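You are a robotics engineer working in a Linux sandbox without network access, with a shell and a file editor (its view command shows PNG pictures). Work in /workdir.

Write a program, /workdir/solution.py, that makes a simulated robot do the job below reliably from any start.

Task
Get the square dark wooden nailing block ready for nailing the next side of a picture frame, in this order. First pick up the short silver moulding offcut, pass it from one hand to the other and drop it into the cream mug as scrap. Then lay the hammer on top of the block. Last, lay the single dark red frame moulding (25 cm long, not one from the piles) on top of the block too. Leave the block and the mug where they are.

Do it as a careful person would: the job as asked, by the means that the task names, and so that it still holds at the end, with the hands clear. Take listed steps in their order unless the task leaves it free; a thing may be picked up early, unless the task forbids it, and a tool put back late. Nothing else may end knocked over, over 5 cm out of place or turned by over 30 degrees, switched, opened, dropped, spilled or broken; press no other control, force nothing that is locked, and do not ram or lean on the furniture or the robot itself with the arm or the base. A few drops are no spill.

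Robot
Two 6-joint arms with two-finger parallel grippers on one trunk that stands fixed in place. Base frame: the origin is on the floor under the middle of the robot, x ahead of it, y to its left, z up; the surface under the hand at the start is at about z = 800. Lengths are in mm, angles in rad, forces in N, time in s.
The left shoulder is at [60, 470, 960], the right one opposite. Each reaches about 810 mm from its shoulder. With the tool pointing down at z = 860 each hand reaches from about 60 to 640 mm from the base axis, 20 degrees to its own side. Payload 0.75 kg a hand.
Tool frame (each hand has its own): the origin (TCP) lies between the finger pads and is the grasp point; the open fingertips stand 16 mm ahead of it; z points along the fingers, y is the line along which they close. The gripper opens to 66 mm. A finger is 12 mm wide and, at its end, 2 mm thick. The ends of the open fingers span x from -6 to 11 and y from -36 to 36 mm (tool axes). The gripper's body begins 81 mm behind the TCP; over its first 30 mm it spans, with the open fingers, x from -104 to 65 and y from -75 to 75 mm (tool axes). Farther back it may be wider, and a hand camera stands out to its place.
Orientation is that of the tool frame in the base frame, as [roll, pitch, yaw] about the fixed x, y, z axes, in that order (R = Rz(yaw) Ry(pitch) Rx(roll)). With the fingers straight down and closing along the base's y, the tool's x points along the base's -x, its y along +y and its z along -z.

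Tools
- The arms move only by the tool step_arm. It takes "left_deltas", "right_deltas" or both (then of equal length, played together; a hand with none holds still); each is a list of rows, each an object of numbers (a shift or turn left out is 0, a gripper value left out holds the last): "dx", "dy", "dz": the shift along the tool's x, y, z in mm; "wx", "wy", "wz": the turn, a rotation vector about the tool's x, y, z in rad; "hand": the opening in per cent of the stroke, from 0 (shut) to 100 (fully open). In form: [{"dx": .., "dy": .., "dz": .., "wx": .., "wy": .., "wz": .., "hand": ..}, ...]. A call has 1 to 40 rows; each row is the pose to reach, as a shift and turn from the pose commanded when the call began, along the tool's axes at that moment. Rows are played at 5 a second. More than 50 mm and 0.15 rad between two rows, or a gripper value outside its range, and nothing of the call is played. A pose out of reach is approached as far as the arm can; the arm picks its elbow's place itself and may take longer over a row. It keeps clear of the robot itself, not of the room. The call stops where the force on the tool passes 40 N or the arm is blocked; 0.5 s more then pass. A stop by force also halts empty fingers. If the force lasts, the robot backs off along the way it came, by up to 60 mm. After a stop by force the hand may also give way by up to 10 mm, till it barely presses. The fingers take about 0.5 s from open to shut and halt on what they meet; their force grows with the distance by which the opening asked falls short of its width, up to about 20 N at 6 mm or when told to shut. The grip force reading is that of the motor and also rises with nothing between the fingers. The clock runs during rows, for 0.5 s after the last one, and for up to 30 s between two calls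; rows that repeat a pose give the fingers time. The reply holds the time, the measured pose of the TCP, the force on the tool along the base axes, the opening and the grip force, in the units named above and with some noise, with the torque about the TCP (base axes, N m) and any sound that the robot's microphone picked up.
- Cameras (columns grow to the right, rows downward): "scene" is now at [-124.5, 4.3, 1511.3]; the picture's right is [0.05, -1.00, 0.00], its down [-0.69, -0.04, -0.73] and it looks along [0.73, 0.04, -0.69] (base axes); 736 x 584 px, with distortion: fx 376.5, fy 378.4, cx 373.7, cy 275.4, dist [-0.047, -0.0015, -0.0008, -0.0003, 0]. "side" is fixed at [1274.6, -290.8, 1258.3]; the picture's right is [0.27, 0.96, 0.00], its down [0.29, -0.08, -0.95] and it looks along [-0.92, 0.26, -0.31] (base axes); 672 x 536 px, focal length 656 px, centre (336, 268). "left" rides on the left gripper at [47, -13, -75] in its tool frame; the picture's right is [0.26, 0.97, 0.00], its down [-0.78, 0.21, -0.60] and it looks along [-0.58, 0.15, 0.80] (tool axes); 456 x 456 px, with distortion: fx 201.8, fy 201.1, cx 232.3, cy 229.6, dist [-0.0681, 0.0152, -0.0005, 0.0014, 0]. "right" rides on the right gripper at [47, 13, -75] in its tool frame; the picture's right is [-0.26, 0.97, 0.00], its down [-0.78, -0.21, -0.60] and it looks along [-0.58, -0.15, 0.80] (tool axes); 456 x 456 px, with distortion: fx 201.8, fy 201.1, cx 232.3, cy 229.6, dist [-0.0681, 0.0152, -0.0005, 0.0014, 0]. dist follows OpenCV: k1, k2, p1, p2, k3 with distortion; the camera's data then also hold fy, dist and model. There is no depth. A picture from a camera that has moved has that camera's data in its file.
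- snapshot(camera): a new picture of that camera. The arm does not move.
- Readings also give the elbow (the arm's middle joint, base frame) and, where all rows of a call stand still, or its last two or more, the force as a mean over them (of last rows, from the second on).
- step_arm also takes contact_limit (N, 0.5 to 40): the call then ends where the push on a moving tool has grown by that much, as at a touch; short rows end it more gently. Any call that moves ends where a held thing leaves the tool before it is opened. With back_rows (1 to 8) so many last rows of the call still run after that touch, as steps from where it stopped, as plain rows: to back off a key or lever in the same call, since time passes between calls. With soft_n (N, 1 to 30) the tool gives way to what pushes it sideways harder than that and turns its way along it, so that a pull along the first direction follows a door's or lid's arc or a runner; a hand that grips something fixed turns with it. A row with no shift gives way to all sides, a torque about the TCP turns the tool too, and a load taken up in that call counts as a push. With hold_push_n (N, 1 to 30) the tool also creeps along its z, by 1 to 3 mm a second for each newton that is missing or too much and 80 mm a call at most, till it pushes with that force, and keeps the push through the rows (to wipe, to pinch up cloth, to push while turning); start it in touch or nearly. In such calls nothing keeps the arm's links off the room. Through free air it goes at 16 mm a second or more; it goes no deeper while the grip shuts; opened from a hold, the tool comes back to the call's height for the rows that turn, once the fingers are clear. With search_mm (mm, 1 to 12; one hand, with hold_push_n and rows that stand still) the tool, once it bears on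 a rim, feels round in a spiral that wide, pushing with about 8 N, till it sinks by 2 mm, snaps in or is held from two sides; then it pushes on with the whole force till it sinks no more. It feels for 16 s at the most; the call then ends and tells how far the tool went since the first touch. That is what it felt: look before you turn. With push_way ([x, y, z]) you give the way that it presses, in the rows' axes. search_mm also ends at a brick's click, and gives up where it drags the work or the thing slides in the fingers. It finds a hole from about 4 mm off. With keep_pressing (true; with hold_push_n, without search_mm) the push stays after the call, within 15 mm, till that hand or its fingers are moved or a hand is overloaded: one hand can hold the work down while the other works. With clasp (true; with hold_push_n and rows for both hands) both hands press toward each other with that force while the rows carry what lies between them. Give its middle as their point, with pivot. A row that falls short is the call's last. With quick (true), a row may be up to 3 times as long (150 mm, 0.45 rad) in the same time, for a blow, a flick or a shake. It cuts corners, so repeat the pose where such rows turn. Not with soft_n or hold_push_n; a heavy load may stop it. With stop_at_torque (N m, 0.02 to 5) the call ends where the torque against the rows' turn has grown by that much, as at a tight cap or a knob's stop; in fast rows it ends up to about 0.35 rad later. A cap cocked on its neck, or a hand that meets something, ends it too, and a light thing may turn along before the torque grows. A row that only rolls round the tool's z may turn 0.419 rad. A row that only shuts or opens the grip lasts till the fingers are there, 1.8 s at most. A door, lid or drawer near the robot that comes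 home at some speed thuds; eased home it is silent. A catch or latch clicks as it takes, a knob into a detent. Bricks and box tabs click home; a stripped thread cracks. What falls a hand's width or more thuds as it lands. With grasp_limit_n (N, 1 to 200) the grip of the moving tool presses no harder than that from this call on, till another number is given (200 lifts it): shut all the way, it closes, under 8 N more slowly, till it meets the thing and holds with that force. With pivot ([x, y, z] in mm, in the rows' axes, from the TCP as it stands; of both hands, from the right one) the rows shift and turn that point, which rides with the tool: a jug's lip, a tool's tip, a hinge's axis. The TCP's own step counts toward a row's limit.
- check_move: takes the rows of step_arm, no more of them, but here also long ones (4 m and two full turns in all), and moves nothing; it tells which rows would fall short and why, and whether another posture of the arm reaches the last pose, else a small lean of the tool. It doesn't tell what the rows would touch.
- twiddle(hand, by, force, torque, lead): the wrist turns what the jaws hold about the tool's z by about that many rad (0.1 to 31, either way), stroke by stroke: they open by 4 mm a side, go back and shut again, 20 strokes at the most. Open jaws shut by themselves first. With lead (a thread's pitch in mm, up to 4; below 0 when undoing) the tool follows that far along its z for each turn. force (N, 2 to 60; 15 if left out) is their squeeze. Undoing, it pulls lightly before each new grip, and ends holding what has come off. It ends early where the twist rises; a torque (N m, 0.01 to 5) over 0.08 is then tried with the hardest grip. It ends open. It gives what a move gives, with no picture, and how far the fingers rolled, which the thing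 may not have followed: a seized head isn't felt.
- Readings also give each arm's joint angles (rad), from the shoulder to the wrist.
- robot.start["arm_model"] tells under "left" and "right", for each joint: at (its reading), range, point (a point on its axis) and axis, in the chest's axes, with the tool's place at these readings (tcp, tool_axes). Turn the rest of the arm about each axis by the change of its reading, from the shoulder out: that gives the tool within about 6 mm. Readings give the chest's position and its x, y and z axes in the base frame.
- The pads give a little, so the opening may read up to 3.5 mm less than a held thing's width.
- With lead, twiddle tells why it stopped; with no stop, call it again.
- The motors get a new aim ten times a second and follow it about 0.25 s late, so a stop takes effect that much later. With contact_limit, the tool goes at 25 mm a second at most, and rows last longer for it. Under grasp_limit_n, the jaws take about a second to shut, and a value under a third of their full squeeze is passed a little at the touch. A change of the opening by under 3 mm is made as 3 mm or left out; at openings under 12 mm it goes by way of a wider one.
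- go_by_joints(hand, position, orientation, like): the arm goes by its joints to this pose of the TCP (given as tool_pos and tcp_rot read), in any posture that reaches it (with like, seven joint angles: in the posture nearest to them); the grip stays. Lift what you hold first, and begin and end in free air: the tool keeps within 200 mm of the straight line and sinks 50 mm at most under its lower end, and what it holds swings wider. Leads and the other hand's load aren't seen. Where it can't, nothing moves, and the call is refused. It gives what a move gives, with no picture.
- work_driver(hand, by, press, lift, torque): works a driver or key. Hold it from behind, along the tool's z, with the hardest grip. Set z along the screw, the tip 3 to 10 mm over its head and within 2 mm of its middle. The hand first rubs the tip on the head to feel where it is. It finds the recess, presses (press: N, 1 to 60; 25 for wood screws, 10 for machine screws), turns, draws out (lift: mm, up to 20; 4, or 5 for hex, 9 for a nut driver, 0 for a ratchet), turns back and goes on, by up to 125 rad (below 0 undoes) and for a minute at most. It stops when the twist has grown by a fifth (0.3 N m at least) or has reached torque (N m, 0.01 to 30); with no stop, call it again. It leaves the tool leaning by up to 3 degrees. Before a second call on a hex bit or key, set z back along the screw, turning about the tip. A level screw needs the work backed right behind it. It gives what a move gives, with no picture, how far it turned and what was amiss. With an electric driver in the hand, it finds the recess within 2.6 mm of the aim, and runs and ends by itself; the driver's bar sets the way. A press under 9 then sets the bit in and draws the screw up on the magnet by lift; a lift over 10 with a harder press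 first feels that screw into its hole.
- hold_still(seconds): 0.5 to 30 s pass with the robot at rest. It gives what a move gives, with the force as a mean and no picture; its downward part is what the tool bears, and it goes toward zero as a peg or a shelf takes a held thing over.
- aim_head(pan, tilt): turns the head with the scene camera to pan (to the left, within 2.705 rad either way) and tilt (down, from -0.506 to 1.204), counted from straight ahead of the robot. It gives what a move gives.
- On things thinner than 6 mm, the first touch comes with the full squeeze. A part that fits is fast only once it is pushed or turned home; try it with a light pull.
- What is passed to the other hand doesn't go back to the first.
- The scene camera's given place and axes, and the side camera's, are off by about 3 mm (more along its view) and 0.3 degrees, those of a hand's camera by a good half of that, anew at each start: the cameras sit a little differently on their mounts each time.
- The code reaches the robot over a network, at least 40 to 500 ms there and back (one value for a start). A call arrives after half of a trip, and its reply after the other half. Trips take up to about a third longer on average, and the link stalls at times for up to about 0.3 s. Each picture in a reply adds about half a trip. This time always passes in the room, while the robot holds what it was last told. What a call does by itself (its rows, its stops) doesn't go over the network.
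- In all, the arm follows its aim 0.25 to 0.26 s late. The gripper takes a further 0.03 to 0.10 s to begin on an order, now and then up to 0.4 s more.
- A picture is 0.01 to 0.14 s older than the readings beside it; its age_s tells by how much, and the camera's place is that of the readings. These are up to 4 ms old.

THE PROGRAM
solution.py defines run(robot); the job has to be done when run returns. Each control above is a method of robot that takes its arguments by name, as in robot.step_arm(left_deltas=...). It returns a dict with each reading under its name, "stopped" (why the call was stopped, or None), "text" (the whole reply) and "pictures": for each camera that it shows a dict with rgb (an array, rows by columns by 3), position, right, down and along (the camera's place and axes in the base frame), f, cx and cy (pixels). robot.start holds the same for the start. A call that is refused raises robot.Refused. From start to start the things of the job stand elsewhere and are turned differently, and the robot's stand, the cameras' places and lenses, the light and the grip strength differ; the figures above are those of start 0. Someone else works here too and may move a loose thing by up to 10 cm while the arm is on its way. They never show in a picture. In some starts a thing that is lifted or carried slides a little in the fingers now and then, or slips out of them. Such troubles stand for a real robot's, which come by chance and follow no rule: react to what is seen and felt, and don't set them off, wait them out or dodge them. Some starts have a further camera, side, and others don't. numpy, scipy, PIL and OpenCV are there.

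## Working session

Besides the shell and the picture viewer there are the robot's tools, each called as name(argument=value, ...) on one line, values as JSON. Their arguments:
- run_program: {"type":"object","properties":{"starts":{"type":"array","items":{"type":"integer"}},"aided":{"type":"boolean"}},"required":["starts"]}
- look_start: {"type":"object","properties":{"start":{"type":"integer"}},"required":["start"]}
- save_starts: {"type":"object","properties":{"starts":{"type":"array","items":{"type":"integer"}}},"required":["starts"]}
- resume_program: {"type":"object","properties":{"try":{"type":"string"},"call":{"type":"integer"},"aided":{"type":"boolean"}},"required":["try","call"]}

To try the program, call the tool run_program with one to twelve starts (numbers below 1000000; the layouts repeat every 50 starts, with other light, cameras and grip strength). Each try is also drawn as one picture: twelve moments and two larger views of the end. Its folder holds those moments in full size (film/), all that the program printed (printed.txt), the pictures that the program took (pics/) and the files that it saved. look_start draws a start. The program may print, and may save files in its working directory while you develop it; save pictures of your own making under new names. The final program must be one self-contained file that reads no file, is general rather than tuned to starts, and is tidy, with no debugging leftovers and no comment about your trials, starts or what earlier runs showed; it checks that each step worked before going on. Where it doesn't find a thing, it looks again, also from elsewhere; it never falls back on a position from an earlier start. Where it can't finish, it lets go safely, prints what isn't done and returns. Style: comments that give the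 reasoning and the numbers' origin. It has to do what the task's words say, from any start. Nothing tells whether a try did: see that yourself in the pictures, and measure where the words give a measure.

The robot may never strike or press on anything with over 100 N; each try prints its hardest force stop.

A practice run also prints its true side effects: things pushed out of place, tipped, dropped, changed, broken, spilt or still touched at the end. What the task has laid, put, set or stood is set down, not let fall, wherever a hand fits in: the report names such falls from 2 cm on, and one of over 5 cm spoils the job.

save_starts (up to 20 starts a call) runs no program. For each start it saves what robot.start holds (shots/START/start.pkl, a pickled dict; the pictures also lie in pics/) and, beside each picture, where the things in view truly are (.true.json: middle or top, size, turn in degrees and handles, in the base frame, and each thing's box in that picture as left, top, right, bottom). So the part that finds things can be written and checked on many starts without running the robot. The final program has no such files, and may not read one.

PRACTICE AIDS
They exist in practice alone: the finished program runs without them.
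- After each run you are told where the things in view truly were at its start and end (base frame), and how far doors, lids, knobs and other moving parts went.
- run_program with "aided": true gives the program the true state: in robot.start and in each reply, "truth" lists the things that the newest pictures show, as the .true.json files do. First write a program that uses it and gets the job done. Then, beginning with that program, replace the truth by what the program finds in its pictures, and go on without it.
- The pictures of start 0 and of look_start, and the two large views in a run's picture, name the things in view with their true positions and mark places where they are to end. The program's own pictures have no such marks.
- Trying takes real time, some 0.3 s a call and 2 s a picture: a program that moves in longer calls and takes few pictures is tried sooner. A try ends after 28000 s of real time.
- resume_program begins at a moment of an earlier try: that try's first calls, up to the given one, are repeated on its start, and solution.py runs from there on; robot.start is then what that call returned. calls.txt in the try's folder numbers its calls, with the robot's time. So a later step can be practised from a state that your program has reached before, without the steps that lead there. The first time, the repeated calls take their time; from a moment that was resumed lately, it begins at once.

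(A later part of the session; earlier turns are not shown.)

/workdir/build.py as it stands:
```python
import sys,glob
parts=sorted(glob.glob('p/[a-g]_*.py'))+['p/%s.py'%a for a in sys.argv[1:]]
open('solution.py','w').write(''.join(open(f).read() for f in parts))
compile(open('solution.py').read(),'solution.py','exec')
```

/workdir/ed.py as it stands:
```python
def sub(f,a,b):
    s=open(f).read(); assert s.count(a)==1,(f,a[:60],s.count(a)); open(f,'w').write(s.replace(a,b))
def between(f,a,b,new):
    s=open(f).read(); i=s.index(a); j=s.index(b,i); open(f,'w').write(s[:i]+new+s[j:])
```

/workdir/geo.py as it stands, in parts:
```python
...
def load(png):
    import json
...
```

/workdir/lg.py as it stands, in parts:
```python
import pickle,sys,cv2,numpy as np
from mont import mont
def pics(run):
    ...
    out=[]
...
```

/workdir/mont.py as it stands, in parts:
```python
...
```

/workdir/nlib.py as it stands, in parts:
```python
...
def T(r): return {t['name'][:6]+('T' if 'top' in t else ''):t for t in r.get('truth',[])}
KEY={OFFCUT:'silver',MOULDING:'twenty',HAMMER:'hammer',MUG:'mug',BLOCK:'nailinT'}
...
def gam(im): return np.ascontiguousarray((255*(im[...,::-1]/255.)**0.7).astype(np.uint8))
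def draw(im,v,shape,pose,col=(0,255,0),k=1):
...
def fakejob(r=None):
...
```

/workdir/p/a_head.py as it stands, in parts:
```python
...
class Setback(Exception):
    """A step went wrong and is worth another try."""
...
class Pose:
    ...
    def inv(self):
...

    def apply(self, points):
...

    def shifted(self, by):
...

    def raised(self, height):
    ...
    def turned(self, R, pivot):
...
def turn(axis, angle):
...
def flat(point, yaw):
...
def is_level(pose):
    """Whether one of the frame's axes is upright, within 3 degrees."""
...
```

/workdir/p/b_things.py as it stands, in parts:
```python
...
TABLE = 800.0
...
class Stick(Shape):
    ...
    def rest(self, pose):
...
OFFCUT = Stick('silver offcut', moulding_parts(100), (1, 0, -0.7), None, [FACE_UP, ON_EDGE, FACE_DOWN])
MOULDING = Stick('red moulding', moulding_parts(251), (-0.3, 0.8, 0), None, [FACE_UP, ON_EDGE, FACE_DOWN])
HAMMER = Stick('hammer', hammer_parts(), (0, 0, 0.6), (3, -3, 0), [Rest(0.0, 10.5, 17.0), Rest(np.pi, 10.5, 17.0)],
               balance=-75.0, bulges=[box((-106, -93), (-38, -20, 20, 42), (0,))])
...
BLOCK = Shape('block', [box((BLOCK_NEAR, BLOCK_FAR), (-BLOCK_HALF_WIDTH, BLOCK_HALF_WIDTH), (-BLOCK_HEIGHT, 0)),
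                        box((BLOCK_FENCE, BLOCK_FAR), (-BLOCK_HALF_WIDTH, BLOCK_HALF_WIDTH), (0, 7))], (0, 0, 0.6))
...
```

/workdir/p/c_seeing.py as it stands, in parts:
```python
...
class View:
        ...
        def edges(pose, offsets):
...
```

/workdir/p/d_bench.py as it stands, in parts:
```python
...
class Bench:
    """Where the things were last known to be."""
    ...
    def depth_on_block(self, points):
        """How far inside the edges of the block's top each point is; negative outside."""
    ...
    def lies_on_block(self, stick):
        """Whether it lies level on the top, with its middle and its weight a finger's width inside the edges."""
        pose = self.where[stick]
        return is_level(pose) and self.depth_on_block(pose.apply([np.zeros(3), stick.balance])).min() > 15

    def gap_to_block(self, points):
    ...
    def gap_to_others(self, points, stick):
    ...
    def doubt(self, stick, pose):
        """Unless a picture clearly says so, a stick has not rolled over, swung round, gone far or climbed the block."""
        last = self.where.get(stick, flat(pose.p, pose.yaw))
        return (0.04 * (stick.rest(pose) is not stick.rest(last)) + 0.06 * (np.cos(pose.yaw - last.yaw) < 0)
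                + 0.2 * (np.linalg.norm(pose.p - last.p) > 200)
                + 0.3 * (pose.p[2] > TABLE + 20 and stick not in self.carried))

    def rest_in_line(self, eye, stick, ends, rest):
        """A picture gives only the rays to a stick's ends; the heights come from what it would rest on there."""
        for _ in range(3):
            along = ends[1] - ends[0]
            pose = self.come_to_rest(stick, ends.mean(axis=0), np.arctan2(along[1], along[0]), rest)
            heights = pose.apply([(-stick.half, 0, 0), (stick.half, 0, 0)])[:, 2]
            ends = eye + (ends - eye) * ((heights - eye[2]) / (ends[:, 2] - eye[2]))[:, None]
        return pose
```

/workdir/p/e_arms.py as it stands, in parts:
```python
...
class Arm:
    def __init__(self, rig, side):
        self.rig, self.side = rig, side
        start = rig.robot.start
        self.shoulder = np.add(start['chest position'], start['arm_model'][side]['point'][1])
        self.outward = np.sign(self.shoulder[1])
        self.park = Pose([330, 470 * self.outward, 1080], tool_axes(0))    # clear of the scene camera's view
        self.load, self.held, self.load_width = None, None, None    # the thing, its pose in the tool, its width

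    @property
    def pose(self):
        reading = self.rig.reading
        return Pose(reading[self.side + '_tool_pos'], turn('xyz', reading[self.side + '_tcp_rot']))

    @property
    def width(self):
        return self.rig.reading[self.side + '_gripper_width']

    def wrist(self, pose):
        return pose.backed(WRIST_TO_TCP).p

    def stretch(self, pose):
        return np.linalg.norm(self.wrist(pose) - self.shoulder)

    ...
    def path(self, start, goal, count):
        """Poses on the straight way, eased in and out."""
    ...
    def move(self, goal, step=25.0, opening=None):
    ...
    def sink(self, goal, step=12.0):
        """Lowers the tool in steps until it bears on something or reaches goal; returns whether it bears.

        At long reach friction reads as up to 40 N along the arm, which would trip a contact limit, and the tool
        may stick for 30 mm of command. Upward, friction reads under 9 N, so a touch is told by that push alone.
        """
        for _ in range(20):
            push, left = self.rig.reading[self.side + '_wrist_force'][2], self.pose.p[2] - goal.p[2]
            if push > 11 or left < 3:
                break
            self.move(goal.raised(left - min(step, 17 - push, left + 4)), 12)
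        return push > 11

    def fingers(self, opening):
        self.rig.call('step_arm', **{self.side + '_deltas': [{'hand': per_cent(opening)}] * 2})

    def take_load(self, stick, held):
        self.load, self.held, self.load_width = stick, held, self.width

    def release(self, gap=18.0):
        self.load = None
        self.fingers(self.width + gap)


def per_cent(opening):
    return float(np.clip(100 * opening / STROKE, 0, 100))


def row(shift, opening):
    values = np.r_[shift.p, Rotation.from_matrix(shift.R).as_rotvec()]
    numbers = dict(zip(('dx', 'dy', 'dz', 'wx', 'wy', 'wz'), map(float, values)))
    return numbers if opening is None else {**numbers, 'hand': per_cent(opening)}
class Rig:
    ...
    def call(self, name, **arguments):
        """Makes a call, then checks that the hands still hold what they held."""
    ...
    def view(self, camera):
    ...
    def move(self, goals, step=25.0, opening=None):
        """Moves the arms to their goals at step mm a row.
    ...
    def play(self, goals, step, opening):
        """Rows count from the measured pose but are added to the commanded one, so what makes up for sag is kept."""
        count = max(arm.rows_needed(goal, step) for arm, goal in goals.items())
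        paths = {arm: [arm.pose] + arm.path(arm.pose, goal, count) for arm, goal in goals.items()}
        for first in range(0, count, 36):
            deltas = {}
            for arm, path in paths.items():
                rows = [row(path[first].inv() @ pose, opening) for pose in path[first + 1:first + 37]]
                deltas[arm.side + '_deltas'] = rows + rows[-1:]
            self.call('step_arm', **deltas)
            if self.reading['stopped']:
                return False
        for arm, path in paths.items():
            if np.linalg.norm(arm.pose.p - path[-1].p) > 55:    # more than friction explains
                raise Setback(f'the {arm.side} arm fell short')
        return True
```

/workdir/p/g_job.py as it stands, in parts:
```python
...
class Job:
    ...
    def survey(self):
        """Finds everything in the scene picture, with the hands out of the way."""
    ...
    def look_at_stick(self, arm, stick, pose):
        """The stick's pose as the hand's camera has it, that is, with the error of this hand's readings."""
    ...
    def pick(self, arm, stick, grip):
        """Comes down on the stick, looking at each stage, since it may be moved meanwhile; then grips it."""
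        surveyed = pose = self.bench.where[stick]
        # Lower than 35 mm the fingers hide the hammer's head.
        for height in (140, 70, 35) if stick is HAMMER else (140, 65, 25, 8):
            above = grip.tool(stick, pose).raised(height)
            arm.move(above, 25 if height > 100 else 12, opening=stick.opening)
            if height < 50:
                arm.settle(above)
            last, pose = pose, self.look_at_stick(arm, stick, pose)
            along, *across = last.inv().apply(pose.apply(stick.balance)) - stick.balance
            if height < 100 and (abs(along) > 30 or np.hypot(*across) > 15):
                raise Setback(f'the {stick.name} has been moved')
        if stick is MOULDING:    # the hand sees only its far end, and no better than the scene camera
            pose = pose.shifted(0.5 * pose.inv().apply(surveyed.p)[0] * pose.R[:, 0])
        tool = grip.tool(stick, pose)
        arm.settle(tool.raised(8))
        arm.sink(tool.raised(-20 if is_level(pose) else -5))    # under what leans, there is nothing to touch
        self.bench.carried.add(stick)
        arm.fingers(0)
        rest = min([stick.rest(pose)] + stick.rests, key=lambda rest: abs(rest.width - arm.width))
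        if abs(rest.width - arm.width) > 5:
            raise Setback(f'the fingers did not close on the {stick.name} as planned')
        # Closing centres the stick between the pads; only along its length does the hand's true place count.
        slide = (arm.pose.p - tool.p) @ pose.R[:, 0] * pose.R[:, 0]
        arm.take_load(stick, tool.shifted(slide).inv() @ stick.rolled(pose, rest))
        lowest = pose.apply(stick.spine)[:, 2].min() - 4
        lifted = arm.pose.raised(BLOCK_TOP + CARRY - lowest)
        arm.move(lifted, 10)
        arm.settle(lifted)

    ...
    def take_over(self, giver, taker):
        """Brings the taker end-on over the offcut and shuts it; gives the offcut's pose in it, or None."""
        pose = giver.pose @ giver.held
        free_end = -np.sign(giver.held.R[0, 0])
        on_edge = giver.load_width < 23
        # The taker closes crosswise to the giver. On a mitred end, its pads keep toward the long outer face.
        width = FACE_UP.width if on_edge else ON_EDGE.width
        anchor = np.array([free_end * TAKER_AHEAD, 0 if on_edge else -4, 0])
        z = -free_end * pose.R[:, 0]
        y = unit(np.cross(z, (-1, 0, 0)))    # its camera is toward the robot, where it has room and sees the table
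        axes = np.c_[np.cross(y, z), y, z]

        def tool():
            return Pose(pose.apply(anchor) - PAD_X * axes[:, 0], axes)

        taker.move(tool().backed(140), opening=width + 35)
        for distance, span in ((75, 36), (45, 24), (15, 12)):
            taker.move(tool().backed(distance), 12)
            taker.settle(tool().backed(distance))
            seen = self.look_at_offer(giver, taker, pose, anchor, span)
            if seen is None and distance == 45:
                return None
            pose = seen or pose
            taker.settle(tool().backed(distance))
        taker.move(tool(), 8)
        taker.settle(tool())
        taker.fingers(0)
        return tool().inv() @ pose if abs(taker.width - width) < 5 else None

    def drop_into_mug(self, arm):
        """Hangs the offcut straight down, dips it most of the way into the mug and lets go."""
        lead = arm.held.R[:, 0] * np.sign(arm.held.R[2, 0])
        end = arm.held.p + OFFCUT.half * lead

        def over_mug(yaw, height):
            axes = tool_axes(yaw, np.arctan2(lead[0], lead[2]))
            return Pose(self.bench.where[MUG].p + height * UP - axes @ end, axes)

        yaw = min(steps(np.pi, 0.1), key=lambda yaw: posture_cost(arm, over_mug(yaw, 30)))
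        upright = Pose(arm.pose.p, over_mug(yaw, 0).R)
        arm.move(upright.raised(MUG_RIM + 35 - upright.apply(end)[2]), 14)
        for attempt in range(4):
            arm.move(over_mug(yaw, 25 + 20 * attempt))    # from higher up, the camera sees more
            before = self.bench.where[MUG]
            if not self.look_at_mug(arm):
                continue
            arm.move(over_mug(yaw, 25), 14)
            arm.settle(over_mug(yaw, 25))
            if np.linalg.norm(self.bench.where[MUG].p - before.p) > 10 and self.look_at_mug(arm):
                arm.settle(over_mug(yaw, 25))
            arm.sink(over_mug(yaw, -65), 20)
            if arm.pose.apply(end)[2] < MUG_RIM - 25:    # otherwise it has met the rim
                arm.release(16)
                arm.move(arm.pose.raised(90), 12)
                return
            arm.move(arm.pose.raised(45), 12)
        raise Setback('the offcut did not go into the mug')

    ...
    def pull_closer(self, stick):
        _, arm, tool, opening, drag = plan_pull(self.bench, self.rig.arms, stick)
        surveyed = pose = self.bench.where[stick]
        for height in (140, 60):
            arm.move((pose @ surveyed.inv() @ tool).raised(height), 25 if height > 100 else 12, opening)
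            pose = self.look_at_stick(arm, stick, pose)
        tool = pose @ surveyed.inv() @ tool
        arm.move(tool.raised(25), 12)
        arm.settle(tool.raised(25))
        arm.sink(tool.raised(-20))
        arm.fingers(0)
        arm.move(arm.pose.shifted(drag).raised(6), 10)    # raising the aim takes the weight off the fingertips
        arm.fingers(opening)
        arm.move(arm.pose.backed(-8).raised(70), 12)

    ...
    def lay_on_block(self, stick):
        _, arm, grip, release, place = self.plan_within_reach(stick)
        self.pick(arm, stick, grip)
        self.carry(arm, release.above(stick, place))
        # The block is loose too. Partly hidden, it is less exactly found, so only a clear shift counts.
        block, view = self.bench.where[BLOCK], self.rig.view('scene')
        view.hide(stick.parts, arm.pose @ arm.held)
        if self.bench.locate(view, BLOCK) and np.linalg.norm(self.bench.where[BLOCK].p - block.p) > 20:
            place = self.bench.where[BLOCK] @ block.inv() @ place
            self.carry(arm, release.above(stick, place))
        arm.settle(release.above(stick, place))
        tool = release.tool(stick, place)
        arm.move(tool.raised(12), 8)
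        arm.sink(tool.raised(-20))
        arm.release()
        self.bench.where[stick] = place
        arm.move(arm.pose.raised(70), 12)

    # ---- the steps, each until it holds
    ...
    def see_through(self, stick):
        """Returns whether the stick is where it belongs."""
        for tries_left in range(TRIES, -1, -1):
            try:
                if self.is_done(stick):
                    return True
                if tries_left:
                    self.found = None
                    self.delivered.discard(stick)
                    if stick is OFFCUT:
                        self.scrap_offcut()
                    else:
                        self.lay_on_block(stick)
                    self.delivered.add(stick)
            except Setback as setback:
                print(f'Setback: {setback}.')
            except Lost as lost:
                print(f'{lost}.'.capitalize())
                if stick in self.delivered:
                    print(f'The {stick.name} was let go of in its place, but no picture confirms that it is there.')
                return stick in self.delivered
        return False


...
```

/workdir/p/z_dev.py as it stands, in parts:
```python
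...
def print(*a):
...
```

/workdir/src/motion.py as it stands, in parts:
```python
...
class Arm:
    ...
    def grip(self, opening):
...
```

View /workdir/v/m.png

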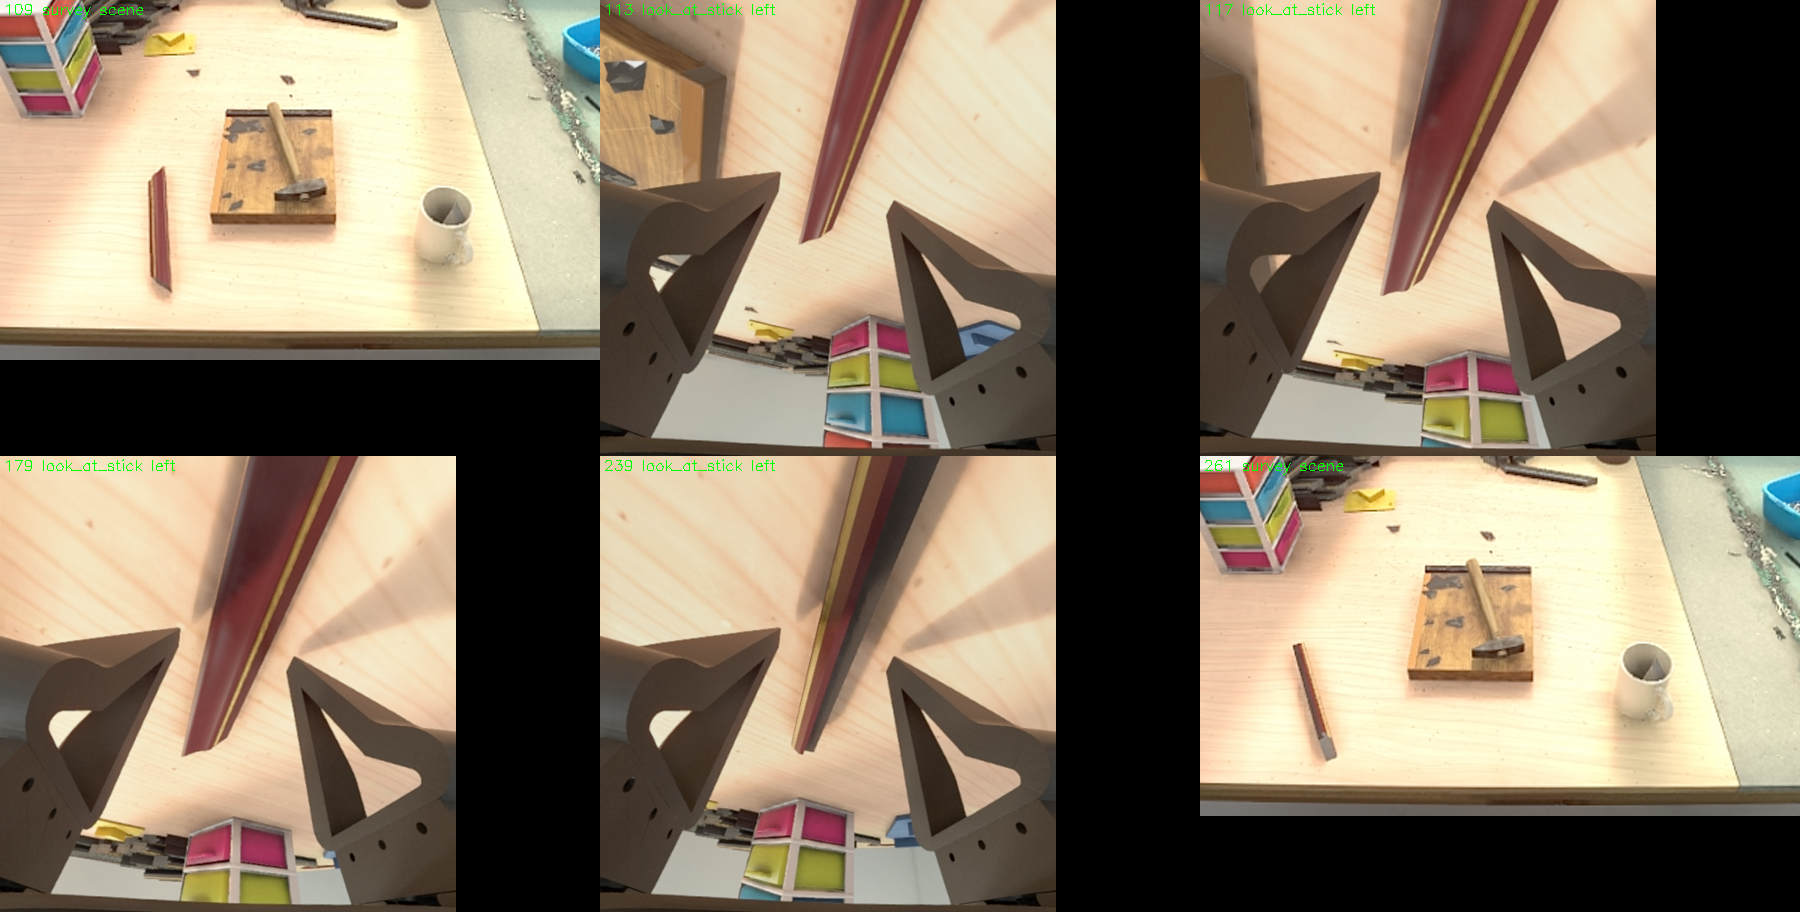

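```bash
cd /workdir && cat u3.py u5.py nlib.py
```

```text
# replay all logged surveys
from nlib import *
import nlib
nlib.KCH=float(sys.argv[2]); Q=[]; _b=nlib.best_of
def bo(f):
    f=_b(f); Q.append(f); return f
nlib.best_of=bo
for d in sorted(glob.glob('runs/'+sys.argv[1])):
    L=pickle.load(open(d+'/log.pkl','rb')); j=fakejob(); j.withdraw=lambda:None; n=0; j.rig.call=lambda *a,**k:None
    def la(s): raise Lost(s.name)
    j.look_around=la
    for name,tag,k,r in L:
        if name not in('print','start'): n+=1
        if name=='snapshot' and tag=='survey':
            j.rig.robot.pic=r; j.rig.reading=r['reading']; t0=time.process_time(); del Q[:]
            for s in (HAMMER,MOULDING):
                t=truepose(s,T(r))
                if j.first and t is not None and np.linalg.norm(t.p-j.first[1][s].p)>120: j.bench.where[s]=flat(t.p+(20,-15,0),t.yaw+.2)
            j.survey(); j.passed=True; j.bench.carried|={HAMMER,MOULDING,OFFCUT}; TR=T(r); o=[]
            for s in (OFFCUT,HAMMER,MOULDING):
                t=truepose(s,TR)
                if s is OFFCUT and j.offcut_in_mug(): continue
                if s not in j.found: o.append(s.name+' MISSING'); continue
                p=j.bench.where[s]; q=[f for f in Q if f.pose is p][0]; e=t.inv().apply(p.apply(s.balance))-s.balance
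                if q.quality<.93 or np.abs(e).max()>12: o.append('%s %s y%.0f r%.0f q%.2f/%.1f'%(s.name[:3],e.round(),np.degrees(wrap(p.yaw-t.yaw)),np.degrees(s.rest(p).roll),q.quality,q.seen))
            if o: print(d[5:],n,*o,'%.1fs'%(time.process_time()-t0),flush=True)
# u5.py RUN n : survey n with masks and fits
from nlib import *
import nlib
run,N=sys.argv[1],int(sys.argv[2]); V=[]
_l=Bench.locate
def lo(s,view,*a): V.append(view); return _l(s,view,*a)
Bench.locate=lo
L=pickle.load(open(f'runs/{run}/log.pkl','rb')); j=fakejob(); j.withdraw=lambda:None; n=0; j.rig.call=lambda *a,**k:None
for name,tag,k,r in L:
    if name not in('print','start'): n+=1
    if name=='snapshot' and tag=='survey' and n<=N:
        j.rig.robot.pic=r; j.rig.reading=r['reading']; j.survey(); j.passed=True; j.bench.carried|={HAMMER,MOULDING,OFFCUT}; last=r
v=V[-1]; im=cv2.resize(gam(last['pictures']['scene']['rgb']),None,fx=2,fy=2,interpolation=cv2.INTER_CUBIC)
for m,c in ((v.hidden,(255,0,0)),(v.likely>0 if v.likely is not None else v.hidden,(0,255,255))):
    cs,_=cv2.findContours(cv2.resize(m.astype(np.uint8),None,fx=2,fy=2),cv2.RETR_LIST,cv2.CHAIN_APPROX_NONE); cv2.drawContours(im,cs,-1,c,1)
for s in j.found: draw(im,v,s,j.bench.where[s],(0,255,0),2); print(s.name,j.bench.where[s].p.round())
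cv2.imwrite('v/m.png',im[200:1000])
import glob,pickle,time,sys
for f in sorted(glob.glob('p/[a-g]_*.py')): exec(compile(open(f).read(),f,'exec'))
from mont import mont
from lg import pics
def runs(pat):
    for d in sorted(glob.glob('runs/'+pat)):
        yield d[5:],pics(d[5:])
def T(r): return {t['name'][:6]+('T' if 'top' in t else ''):t for t in r.get('truth',[])}
KEY={OFFCUT:'silver',MOULDING:'twenty',HAMMER:'hammer',MUG:'mug',BLOCK:'nailinT'}
def truepose(shape,TR):
    t=TR.get(KEY[shape])
    if t is None: return None
    if shape is BLOCK: return flat(t['top'], np.radians(t['yaw'] + 90))
    p = flat(t['centre'], np.radians(t['yaw']))
    return flat([*p.apply([-19, 0, 0])[:2], MUG_RIM], 0) if shape is MUG else Pose(p.apply([0, -3 * (shape is HAMMER), 0]), p.R)
def gam(im): return np.ascontiguousarray((255*(im[...,::-1]/255.)**0.7).astype(np.uint8))
def draw(im,v,shape,pose,col=(0,255,0),k=1):
    pts,_=v.outline(shape,pose,160)
    for p in v.project(pose.apply(pts)): cv2.circle(im,tuple(int(x) for x in ((p+.5)*k).round()),0 if k<2 else 1,col,-1)
class FakeRobot:
    class Refused(Exception): pass
    def __init__(s,start): s.start=start
    def snapshot(s,camera): return s.pic
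def fakejob(r=None):
    rb=FakeRobot(pickle.load(open('shots/0/start.pkl','rb'))); j=Job(rb)
    if r: rb.pic=r; j.rig.reading=r['reading']
    return j
```

```bash
cd /workdir && cat > u6.py <<'E'
# u6.py RUN n stick : all fits of survey n; where[] of laid things is set as the job would
from nlib import *
import nlib
run,N=sys.argv[1],int(sys.argv[2]); S={'h':HAMMER,'m':MOULDING,'o':OFFCUT}[sys.argv[3]]; V=[]
_f=Bench.fit_stick; n=0
def fs(s,view,stick,*a):
    r=_f(s,view,stick,*a)
    if n==N and stick is S:
        V.append((view,r,view.hidden.copy()))
        for f in sorted(r,key=lambda f:-f.score)[:8]: print(f.pose.p.round(),'y%.0f r%.0f q%.2f seen%.2f score%.2f'%(np.degrees(f.pose.yaw),np.degrees(stick.rest(f.pose).roll),f.quality,f.seen,f.score))
    return r
Bench.fit_stick=fs
L=pickle.load(open(f'runs/{run}/log.pkl','rb')); j=fakejob(); j.withdraw=lambda:None; j.rig.call=lambda *a,**k:None
S_=[]
for name,tag,k,r in L:
    if name not in('print','start'): n+=1
    if name=='snapshot' and tag=='survey' and n<=N: S_.append((n,r))
for i,(n,r) in enumerate(S_):
    if 0<i<len(S_)-2: continue
    if n==N and len(sys.argv)>4: j.bench.where[S]=j.bench.where[BLOCK]@flat([-30,55,9],0)
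    j.rig.robot.pic=r; j.rig.reading=r['reading']; j.survey(); j.passed=True; j.bench.carried|={HAMMER,MOULDING,OFFCUT}; last=r
print('truth',T(last)[KEY[S]])
v,fits,hid=V[-1]; im=cv2.resize(gam(last['pictures']['scene']['rgb']),None,fx=3,fy=3,interpolation=cv2.INTER_CUBIC)
for m,c in ((hid,(255,0,0)),(v.likely>0 if v.likely is not None else v.hidden,(0,255,255))):
    cs,_=cv2.findContours(cv2.resize(m.astype(np.uint8),None,fx=3,fy=3),cv2.RETR_LIST,cv2.CHAIN_APPROX_NONE); cv2.drawContours(im,cs,-1,c,1)
for f,c in zip(sorted(fits,key=lambda f:-f.score)[::3],((0,255,0),(0,0,255),(255,0,255))): draw(im,v,S,f.pose,c,3)
cv2.imwrite('v/m.png',im[500:1300,500:1700])
E
python u6.py 009_start3 261 m 1
```

```text
[536.  48. 845.] y15 r90 q0.87 seen0.81 score0.92
[381. 317. 815.] y-153 r90 q0.98 seen1.00 score0.91
[365. 318. 809.] y27 r0 q0.89 seen1.00 score0.88
[491.  37. 845.] y14 r90 q0.78 seen0.85 score0.85
[365. 310. 815.] y28 r90 q0.83 seen1.00 score0.78
[367. 309. 815.] y-153 r90 q0.85 seen1.00 score0.74
[398. 328. 815.] y27 r90 q0.81 seen1.00 score0.74
[343. 307. 809.] y27 r0 q0.77 seen1.00 score0.74
truth {'name': 'twenty-five centimetre red frame moulding', 'centre': [373.0, 309.0, 815.0], 'size': [251.0, 30.0, 18.0], 'yaw': 26.0, 'tilt': 90, 'foot_top_z': [800.0, 830.0]}
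```

View /workdir/v/m.png

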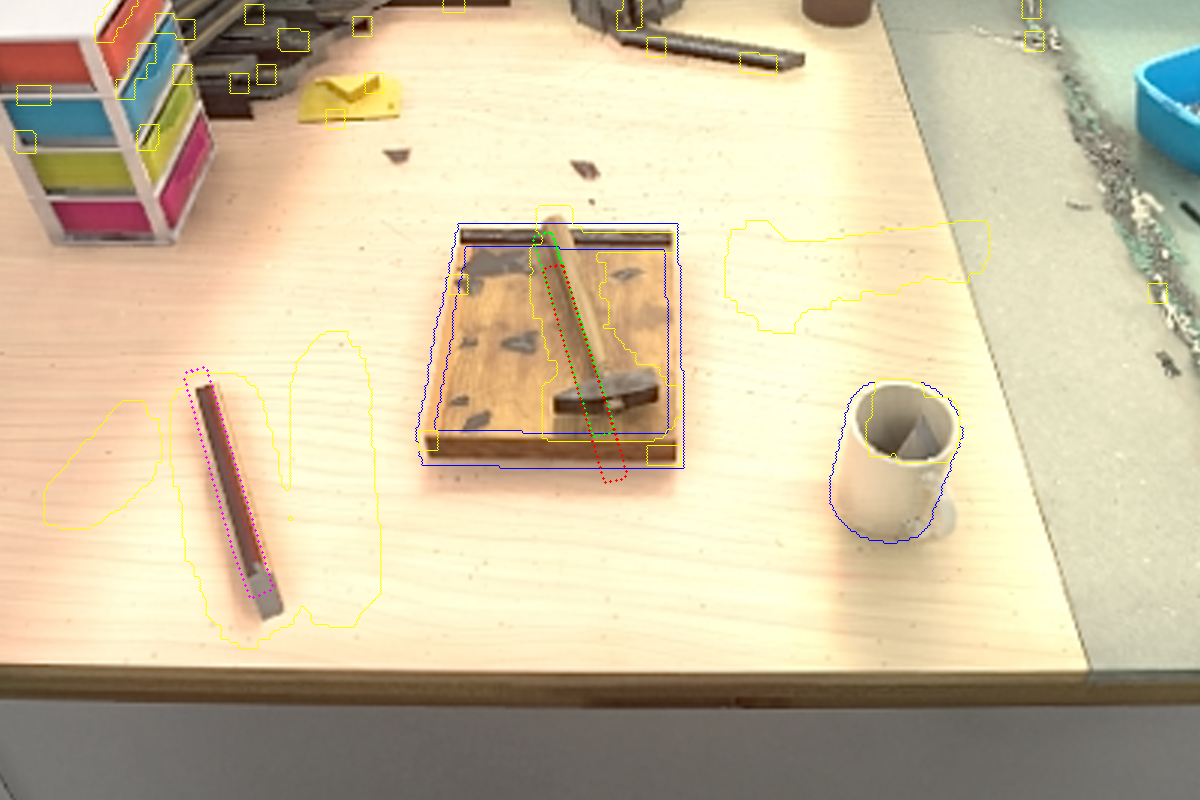

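```bash
cd /workdir && python - <<'E'
from ed import *
f='p/e_arms.py'
sub(f,'''    def wrist(self, pose):
''','''    @property
    def push(self):
        """The upward force on the tool, friction included."""
        return self.rig.reading[self.side + '_wrist_force'][2]

    def wrist(self, pose):
''')
between(f,'''        for _ in range(20):
            push, left''','''    def take_load''','''        for _ in range(20):
            left = self.pose.p[2] - goal.p[2]
            if self.push > 11:
                # Fingertips that press on wood jam as they open or shut. The arm gives way at 2 N a mm or less,
                # so this takes the push off without lifting them.
                self.move(self.pose.raised(self.push / 2))
                return True
            if left < 3:
                break
            self.move(goal.raised(left - min(step, 17 - self.push, left + 4)), 12)
        return False

    def fingers(self, opening):
        """A stop by force halts the fingers on their way; the order is then given again."""
        for _ in range(3):
            self.rig.call('step_arm', **{self.side + '_deltas': [{'hand': per_cent(opening)}] * 2})
            if not self.rig.reading['stopped']:
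                return
        raise Setback(self.rig.reading['stopped'])

    def grips(self, width):
        """Whether the fingers squeeze something that wide; the pads give by up to 3.5 mm."""
        return abs(self.width - width) < 5 and self.rig.reading[self.side + '_gripper_force'] > 8

''')
sub(f,'''rows = [row(path[first].inv() @ pose, opening) for pose''','''rows = [row(path[first].inv() @ pose, 0 if arm.load else opening) for pose''')
f='p/g_job.py'
between(f,'''        arm.sink(tool.raised(-20 if is_level''','''            raise Setback(f'the fingers did not close''','''        floor = tool.raised(-20 if is_level(pose) else -5)    # under what leans, there is nothing to touch
        arm.sink(floor)
        self.bench.carried.add(stick)
        if abs(grip.roll) > 0.1:    # closing lifts the lower tip of a rolled hand, so the hand follows it down
            arm.fingers(stick.rest(pose).width + 7)
            arm.sink(floor)
        arm.fingers(0)
        rest = min([stick.rest(pose)] + stick.rests, key=lambda rest: abs(rest.width - arm.width))
        if not arm.grips(rest.width):
''')
sub(f,"if abs(taker.width - width) < 5 else None","if taker.grips(width) else None")
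between(f,'''        surveyed = pose = self.bench.where[stick]
        for height in (140, 60):''','''        arm.move(tool.raised(25), 12)''','''        pose = self.bench.where[stick]
        for height in (140, 60):
            arm.move(tool.raised(height), 25 if height > 100 else 12, opening)
            last, pose = pose, self.look_at_stick(arm, stick, pose)
            tool = tool.turned(turn('z', pose.yaw - last.yaw), last.p).shifted((pose.p - last.p) * (1, 1, 0))
''')
sub(f,"arm.move(arm.pose.shifted(drag).raised(6), 10)    # raising the aim takes the weight off the fingertips","arm.move(arm.pose.shifted(drag), 10)")
sub(f,'''                arm.release(16)
''','''                arm.release(16)
                self.delivered.add(OFFCUT)
''')
sub(f,'''        self.bench.where[stick] = place
''','''        self.bench.where[stick] = place
        self.delivered.add(stick)
''')
sub(f,'''                        self.lay_on_block(stick)
                    self.delivered.add(stick)
''','''                        self.lay_on_block(stick)
''')
f='p/d_bench.py'
between(f,'''        """Unless a picture clearly says so''','''    def rest_in_line''','''        """Unless a picture clearly says so, a stick has not rolled over, swung round, gone far or climbed the block,
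        and it does not lie where another one does.
        """
        last = self.where.get(stick, flat(pose.p, pose.yaw))
        return (0.04 * (stick.rest(pose) is not stick.rest(last)) + 0.06 * (np.cos(pose.yaw - last.yaw) < 0)
                + 0.1 * (np.linalg.norm(pose.p - last.p) > 200) + 0.3 * (pose.p[2] > TABLE + 20 and stick not in self.carried)
                + 0.4 * self.overlap(stick, pose))

    def overlap(self, stick, pose):
        """The share of the stick that is within a shadow's width of another one."""
        return np.mean(self.gap_to_others(pose.apply(stick.spine), stick) < 12)

''')
sub(f,'''        return is_level(pose) and self.depth_on_block(pose.apply([np.zeros(3), stick.balance])).min() > 15
''','''        depth = self.depth_on_block(pose.apply([np.zeros(3), stick.balance])).min()
        return is_level(pose) and depth > 15 and self.overlap(stick, pose) < 0.3
''')
sub(f,'''"""Whether it lies level on the top, with its middle and its weight a finger's width inside the edges."""''','''"""Whether it lies level on the top itself, its middle and its weight a finger's width inside the edges."""''')
E
python u6.py 009_start3 261 m 1 | head -4; python build.py z_dev
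```

```text
[381. 317. 815.] y-153 r90 q0.98 seen1.00 score1.01
[365. 318. 809.] y27 r0 q0.89 seen1.00 score0.98
[365. 310. 815.] y28 r90 q0.83 seen1.00 score0.88
[367. 309. 815.] y-153 r90 q0.85 seen1.00 score0.84
```

run_program(starts=[3,15,17,1,2,5], aided=true)

```text
start 3: the program ran to its end; ended at 271 s after 148 calls; force stops 0; side effects: none; picture: runs/010_start3/film.png
truly, at the start (base frame, mm): silver moulding offcut middle [390.0, 416.0, 809.0], turned 159.0 degrees; mug middle [352.0, -217.0, 847.0], turned -159.0 degrees; hammer middle [653.0, -238.0, 810.0], turned -78.0 degrees; nailing block top [522.0, 50.0, 830.0], turned -91.0 degrees; twenty-five centimetre red frame moulding middle [397.0, 239.0, 809.0], turned 13.0 degrees; nailing block middle [530.0, 50.0, 818.0], turned -90.0 degrees
truly, at the end (base frame, mm): silver moulding offcut middle [366.0, -220.0, 838.0], turned 71.0 degrees; mug middle [352.0, -217.0, 847.0], turned -159.0 degrees; hammer middle [492.0, 1.0, 840.0], turned -164.0 degrees; nailing block top [522.0, 52.0, 830.0], turned -91.0 degrees; twenty-five centimetre red frame moulding middle [487.0, 93.0, 839.0], turned 17.0 degrees; drill speed switch middle [423.0, -537.0, 826.0], slid to 0.0 (shut 0.0, open 10.0); cordless drill middle [423.0, -610.0, 825.0], turned -3.0 degrees; charcoal picture frame middle [294.0, -624.0, 827.0], turned -92.0 degrees; drill trigger middle [448.0, -607.0, 825.0], slid to -0.0 (shut 0.0, open 8.0); black picture frame middle [292.0, -622.0, 809.0], turned -90.0 degrees; drill clutch ring middle [487.0, -568.0, 825.0], turned to -0.0 degrees (shut 0.0, open 288.0); drill chuck middle [520.0, -570.0, 824.0], turned to -0.0 degrees (shut 0.0,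 open 360.0); rear battery catch middle [386.0, -699.0, 826.0], turned to -0.0 degrees (shut 0.0, open 10.0); drill battery middle [414.0, -699.0, 825.0], turned -3.0 degrees; black spacer strip middle [566.0, -670.0, 803.0], turned -161.0 degrees; black spacer strip middle [582.0, -655.0, 803.0], turned -161.0 degrees
truly, parts that move: drill speed switch slides from 0 (shut) to 10 (open) mm: 0 at the start, 0 to 0 on the way, 0 at the end; drill trigger slides from 0 (shut) to 8 (open) mm: -0 at the start, -0 to -0 on the way, -0 at the end; drill clutch ring turns from 0 (shut) to 288 (open) degrees: -0 at the start, -0 to -0 on the way, -0 at the end; drill chuck turns from 0 (shut) to 360 (open) degrees: -0 at the start, -0 to -0 on the way, -0 at the end; rear battery catch turns from 0 (shut) to 10 (open) degrees: -0 at the start, -0 to -0 on the way, -0 at the end; blue mini drawer slides from 0 (shut) to 88 (open) mm: -0 at the start, -0 to -0 on the way, -0 at the end; red mini drawer slides from 0 (shut) to 88 (open) mm: 0 at the start, 0 to 0 on the way, 0 at the end; front clamp screw turns from 0 (shut) to 1440 (open) degrees: 0 at the start, 0 to 0 on the way, 0 at the end
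[76] pulled hammer
[148] Done.
[148] t 271.1 cpu 29

start 15: the program ran to its end; ended at 293 s after 175 calls; force stops 0; side effects: none; picture: runs/010_start15/film.png
truly, at the start (base frame, mm): silver moulding offcut middle [276.0, 420.0, 809.0], turned -159.0 degrees; mug middle [314.0, -361.0, 847.0], turned -73.0 degrees; hammer middle [653.0, -170.0, 810.0], turned -84.0 degrees; nailing block top [522.0, 100.0, 830.0], turned -91.0 degrees; twenty-five centimetre red frame moulding middle [393.0, 372.0, 809.0], turned -77.0 degrees; nailing block middle [530.0, 100.0, 818.0], turned -90.0 degrees
truly, at the end (base frame, mm): silver moulding offcut middle [299.0, -344.0, 838.0], turned -3.0 degrees; mug middle [314.0, -361.0, 847.0], turned -73.0 degrees; hammer middle [462.0, 30.0, 840.0], turned -161.0 degrees; nailing block top [522.0, 100.0, 830.0], turned -91.0 degrees; twenty-five centimetre red frame moulding middle [498.0, 152.0, 839.0], turned 18.0 degrees; drill speed switch middle [423.0, -487.0, 826.0], slid to 0.0 (shut 0.0, open 10.0); charcoal picture frame middle [294.0, -574.0, 827.0], turned -92.0 degrees; cordless drill middle [423.0, -560.0, 825.0], turned -3.0 degrees; black picture frame middle [292.0, -572.0, 809.0], turned -90.0 degrees; drill trigger middle [448.0, -558.0, 825.0], slid to -0.0 (shut 0.0, open 8.0); drill clutch ring middle [487.0, -518.0, 825.0], turned to -0.0 degrees (shut 0.0, open 288.0); rear battery catch middle [385.0, -649.0, 826.0], turned to -0.0 degrees (shut 0.0, open 10.0); drill chuck middle [520.0, -520.0, 824.0], turned to -0.0 degrees (shut 0.0, open 360.0); drill battery middle [414.0, -649.0, 825.0], turned -3.0 degrees; black spacer strip middle [566.0, -621.0, 803.0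], turned -161.0 degrees; bronze water bottle middle [555.0, -742.0, 919.0], turned -90.0 degrees
truly, parts that move: drill speed switch slides from 0 (shut) to 10 (open) mm: 0 at the start, 0 to 0 on the way, 0 at the end; drill trigger slides from 0 (shut) to 8 (open) mm: -0 at the start, -0 to -0 on the way, -0 at the end; drill clutch ring turns from 0 (shut) to 288 (open) degrees: -0 at the start, -0 to -0 on the way, -0 at the end; rear battery catch turns from 0 (shut) to 10 (open) degrees: -0 at the start, -0 to -0 on the way, -0 at the end; drill chuck turns from 0 (shut) to 360 (open) degrees: -0 at the start, -0 to -0 on the way, -0 at the end; front clamp screw turns from 0 (shut) to 1440 (open) degrees: 0 at the start, 0 to 0 on the way, 0 at the end; red mini drawer slides from 0 (shut) to 88 (open) mm: 0 at the start, 0 to 0 on the way, 0 at the end; green mini drawer slides from 0 (shut) to 88 (open) mm: -0 at the start, -0 to -0 on the way, -0 at the end
[9] Setback: the silver offcut is not where it was seen.
[87] pulled hammer
[105] pulled hammer
[140] Setback: the right arm fell short.
[175] Done.
[175] t 292.8 cpu 37

start 17: the program ran to its end; ended at 219 s after 135 calls; force stops 0; side effects: none; picture: runs/010_start17/film.png
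truly, at the start (base frame, mm): silver moulding offcut middle [431.0, 476.0, 809.0], turned 103.0 degrees; mug middle [325.0, -361.0, 847.0], turned -136.0 degrees; hammer middle [385.0, -82.0, 810.0], turned 178.0 degrees; nailing block top [522.0, 100.0, 830.0], turned -91.0 degrees; twenty-five centimetre red frame moulding middle [590.0, 368.0, 809.0], turned -82.0 degrees; nailing block middle [530.0, 100.0, 818.0], turned -90.0 degrees
truly, at the end (base frame, mm): silver moulding offcut middle [328.0, -350.0, 838.0], turned 6.0 degrees; mug middle [325.0, -361.0, 847.0], turned -136.0 degrees; hammer middle [455.0, 20.0, 840.0], turned -162.0 degrees; nailing block top [522.0, 99.0, 830.0], turned -91.0 degrees; twenty-five centimetre red frame moulding middle [490.0, 138.0, 839.0], turned 16.0 degrees; drill speed switch middle [423.0, -487.0, 826.0], slid to 0.0 (shut 0.0, open 10.0); charcoal picture frame middle [294.0, -574.0, 827.0], turned -92.0 degrees; cordless drill middle [423.0, -560.0, 825.0], turned -3.0 degrees; black picture frame middle [292.0, -572.0, 809.0], turned -90.0 degrees; drill trigger middle [448.0, -557.0, 825.0], slid to -0.0 (shut 0.0, open 8.0); drill clutch ring middle [487.0, -518.0, 825.0], turned to -0.0 degrees (shut 0.0, open 288.0); rear battery catch middle [386.0, -649.0, 826.0], turned to -0.0 degrees (shut 0.0, open 10.0); drill chuck middle [520.0, -520.0, 824.0], turned to -0.0 degrees (shut 0.0, open 360.0); drill battery middle [414.0, -649.0, 825.0], turned -3.0 degrees; bronze water bottle middle [555.0, -742.0, 919.0], turned -90.0 degrees; black spacer strip middle [566.0, -620.0, 803.0], turned -161.0 degrees
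truly, parts that move: drill speed switch slides from 0 (shut) to 10 (open) mm: 0 at the start, 0 to 0 on the way, 0 at the end; drill trigger slides from 0 (shut) to 8 (open) mm: -0 at the start, -0 to -0 on the way, -0 at the end; drill clutch ring turns from 0 (shut) to 288 (open) degrees: -0 at the start, -0 to -0 on the way, -0 at the end; rear battery catch turns from 0 (shut) to 10 (open) degrees: -0 at the start, -0 to -0 on the way, -0 at the end; drill chuck turns from 0 (shut) to 360 (open) degrees: -0 at the start, -0 to -0 on the way, -0 at the end; blue mini drawer slides from 0 (shut) to 88 (open) mm: -0 at the start, -0 to -0 on the way, -0 at the end; red mini drawer slides from 0 (shut) to 88 (open) mm: 0 at the start, 0 to 0 on the way, 0 at the end; green mini drawer slides from 0 (shut) to 88 (open) mm: -0 at the start, -0 to -0 on the way, -0 at the end
[67] Setback: the hammer has been moved.
[135] Done.
[135] t 219.0 cpu 29

start 1: the program ran to its end; ended at 222 s after 121 calls; force stops 0; side effects: none; picture: runs/010_start1/film.png
truly, at the start (base frame, mm): silver moulding offcut middle [299.0, 399.0, 809.0], turned -2.0 degrees; mug middle [279.0, -286.0, 847.0], turned -65.0 degrees; hammer middle [584.0, -248.0, 810.0], turned -61.0 degrees; nailing block top [522.0, 50.0, 830.0], turned -91.0 degrees; twenty-five centimetre red frame moulding middle [503.0, 356.0, 809.0], turned -125.0 degrees; nailing block middle [530.0, 50.0, 818.0], turned -90.0 degrees
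truly, at the end (base frame, mm): silver moulding offcut middle [278.0, -262.0, 838.0], turned 52.0 degrees; mug middle [279.0, -286.0, 847.0], turned -65.0 degrees; hammer middle [523.0, 23.0, 842.0], turned 15.0 degrees; nailing block top [522.0, 50.0, 830.0], turned -91.0 degrees; twenty-five centimetre red frame moulding middle [481.0, 96.0, 839.0], turned -176.0 degrees; drill speed switch middle [423.0, -537.0, 826.0], slid to 0.0 (shut 0.0, open 10.0); cordless drill middle [423.0, -610.0, 825.0], turned -3.0 degrees; charcoal picture frame middle [294.0, -624.0, 827.0], turned -92.0 degrees; drill trigger middle [448.0, -608.0, 825.0], slid to -0.0 (shut 0.0, open 8.0); black picture frame middle [292.0, -622.0, 809.0], turned -90.0 degrees; drill clutch ring middle [487.0, -568.0, 825.0], turned to -0.0 degrees (shut 0.0, open 288.0); drill chuck middle [520.0, -570.0, 824.0], turned to -0.0 degrees (shut 0.0, open 360.0); rear battery catch middle [385.0, -699.0, 826.0], turned to -0.0 degrees (shut 0.0, open 10.0); drill battery middle [414.0, -699.0, 825.0], turned -3.0 degrees; black spacer strip middle [566.0, -671.0, 803.0], turned -161.0 degrees; black spacer strip middle [581.0, -655.0, 803.0], turned -161.0 degrees
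truly, parts that move: drill speed switch slides from 0 (shut) to 10 (open) mm: 0 at the start, 0 to 0 on the way, 0 at the end; drill trigger slides from 0 (shut) to 8 (open) mm: -0 at the start, -0 to -0 on the way, -0 at the end; drill clutch ring turns from 0 (shut) to 288 (open) degrees: -0 at the start, -0 to -0 on the way, -0 at the end; drill chuck turns from 0 (shut) to 360 (open) degrees: -0 at the start, -0 to -0 on the way, -0 at the end; rear battery catch turns from 0 (shut) to 10 (open) degrees: -0 at the start, -0 to -0 on the way, -0 at the end; front clamp screw turns from 0 (shut) to 1440 (open) degrees: 0 at the start, 0 to 0 on the way, 0 at the end; red mini drawer slides from 0 (shut) to 88 (open) mm: 0 at the start, 0 to 0 on the way, 0 at the end; blue mini drawer slides from 0 (shut) to 88 (open) mm: -0 at the start, -0 to -0 on the way, -0 at the end
[121] Done.
[121] t 221.7 cpu 24

start 2: the program ran to its end; ended at 204 s after 129 calls; force stops 0; side effects: none; picture: runs/010_start2/film.png
truly, at the start (base frame, mm): silver moulding offcut middle [385.0, 401.0, 809.0], turned -63.0 degrees; mug middle [423.0, -420.0, 847.0], turned -28.0 degrees; hammer middle [628.0, -242.0, 810.0], turned -18.0 degrees; nailing block top [522.0, 50.0, 830.0], turned -91.0 degrees; twenty-five centimetre red frame moulding middle [531.0, 279.0, 809.0], turned -12.0 degrees; nailing block middle [530.0, 50.0, 818.0], turned -90.0 degrees
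truly, at the end (base frame, mm): silver moulding offcut middle [417.0, -410.0, 838.0], turned 10.0 degrees; mug middle [423.0, -420.0, 847.0], turned -28.0 degrees; hammer middle [531.0, 39.0, 844.0], turned 17.0 degrees; nailing block top [521.0, 52.0, 830.0], turned -91.0 degrees; twenty-five centimetre red frame moulding middle [485.0, 106.0, 839.0], turned 9.0 degrees; drill speed switch middle [423.0, -537.0, 826.0], slid to 0.0 (shut 0.0, open 10.0); cordless drill middle [423.0, -610.0, 825.0], turned -3.0 degrees; charcoal picture frame middle [294.0, -624.0, 827.0], turned -92.0 degrees; drill trigger middle [448.0, -607.0, 825.0], slid to -0.0 (shut 0.0, open 8.0); black picture frame middle [292.0, -622.0, 809.0], turned -90.0 degrees; drill clutch ring middle [487.0, -568.0, 825.0], turned to -0.0 degrees (shut 0.0, open 288.0); drill chuck middle [520.0, -570.0, 824.0], turned to -0.0 degrees (shut 0.0, open 360.0); rear battery catch middle [386.0, -699.0, 826.0], turned to -0.0 degrees (shut 0.0, open 10.0); drill battery middle [414.0, -699.0, 825.0], turned -3.0 degrees; black spacer strip middle [566.0, -670.0, 803.0], turned -161.0 degrees; black spacer strip middle [582.0, -655.0, 803.0], turned -161.0 degrees
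truly, parts that move: drill speed switch slides from 0 (shut) to 10 (open) mm: 0 at the start, 0 to 0 on the way, 0 at the end; drill trigger slides from 0 (shut) to 8 (open) mm: -0 at the start, -0 to -0 on the way, -0 at the end; drill clutch ring turns from 0 (shut) to 288 (open) degrees: -0 at the start, -0 to -0 on the way, -0 at the end; drill chuck turns from 0 (shut) to 360 (open) degrees: -0 at the start, -0 to -0 on the way, -0 at the end; rear battery catch turns from 0 (shut) to 10 (open) degrees: -0 at the start, -0 to -0 on the way, -0 at the end; blue mini drawer slides from 0 (shut) to 88 (open) mm: -0 at the start, -0 to -0 on the way, -0 at the end; red mini drawer slides from 0 (shut) to 88 (open) mm: 0 at the start, 0 to 0 on the way, 0 at the end; front clamp screw turns from 0 (shut) to 1440 (open) degrees: 0 at the start, 0 to 0 on the way, 0 at the end
[129] Done.
[129] t 204.1 cpu 25

start 5: the program ran to its end; ended at 288 s after 148 calls; force stops 0; side effects: none; picture: runs/010_start5/film.png
truly, at the start (base frame, mm): silver moulding offcut middle [345.0, 208.0, 809.0], turned 137.0 degrees; mug middle [342.0, -281.0, 847.0], turned -81.0 degrees; hammer middle [638.0, -229.0, 810.0], turned 20.0 degrees; nailing block top [572.0, 50.0, 830.0], turned -91.0 degrees; twenty-five centimetre red frame moulding middle [480.0, 333.0, 809.0], turned -115.0 degrees; nailing block middle [580.0, 50.0, 818.0], turned -90.0 degrees
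truly, at the end (base frame, mm): silver moulding offcut middle [332.0, -270.0, 837.0], turned 38.0 degrees; mug middle [342.0, -281.0, 847.0], turned -81.0 degrees; hammer middle [579.0, 20.0, 844.0], turned 14.0 degrees; nailing block top [572.0, 50.0, 830.0], turned -91.0 degrees; twenty-five centimetre red frame moulding middle [526.0, 86.0, 839.0], turned -1.0 degrees; charcoal picture frame middle [344.0, -624.0, 827.0], turned -92.0 degrees; drill speed switch middle [473.0, -537.0, 826.0], slid to 0.0 (shut 0.0, open 10.0); black picture frame middle [342.0, -622.0, 809.0], turned -90.0 degrees; cordless drill middle [473.0, -610.0, 825.0], turned -3.0 degrees; drill trigger middle [498.0, -608.0, 825.0], slid to -0.0 (shut 0.0, open 8.0); drill clutch ring middle [537.0, -568.0, 825.0], turned to -0.0 degrees (shut 0.0, open 288.0); rear battery catch middle [435.0, -699.0, 826.0], turned to -0.0 degrees (shut 0.0, open 10.0); drill chuck middle [570.0, -570.0, 824.0], turned to -0.0 degrees (shut 0.0, open 360.0); drill battery middle [464.0, -699.0, 825.0], turned -3.0 degrees; black spacer strip middle [616.0, -671.0, 803.0], turned -161.0 degrees
truly, parts that move: drill speed switch slides from 0 (shut) to 10 (open) mm: 0 at the start, 0 to 0 on the way, 0 at the end; drill trigger slides from 0 (shut) to 8 (open) mm: -0 at the start, -0 to -0 on the way, -0 at the end; drill clutch ring turns from 0 (shut) to 288 (open) degrees: -0 at the start, -0 to -0 on the way, -0 at the end; rear battery catch turns from 0 (shut) to 10 (open) degrees: -0 at the start, -0 to -0 on the way, -0 at the end; drill chuck turns from 0 (shut) to 360 (open) degrees: -0 at the start, -0 to -0 on the way, -0 at the end; front clamp screw turns from 0 (shut) to 1440 (open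) degrees: 0 at the start, 0 to 0 on the way, 0 at the end; blue mini drawer slides from 0 (shut) to 88 (open) mm: -0 at the start, -0 to -0 on the way, -0 at the end; red mini drawer slides from 0 (shut) to 88 (open) mm: 0 at the start, 0 to 0 on the way, 0 at the end
[62] Setback: the hammer is not where it was seen.
[90] !! lay_on_block ["right hand out of reach, approached as far as the arm can: row 1 (row 1: the arm can't take that pose from thi"]
[111] !! pick ['stopped in row 10 (left hand): the held thing left the tool; the commanded pose is now the measured one']
[111] Setback: the red moulding slipped in the left hand.
[148] Done.
[148] t 287.8 cpu 33
```

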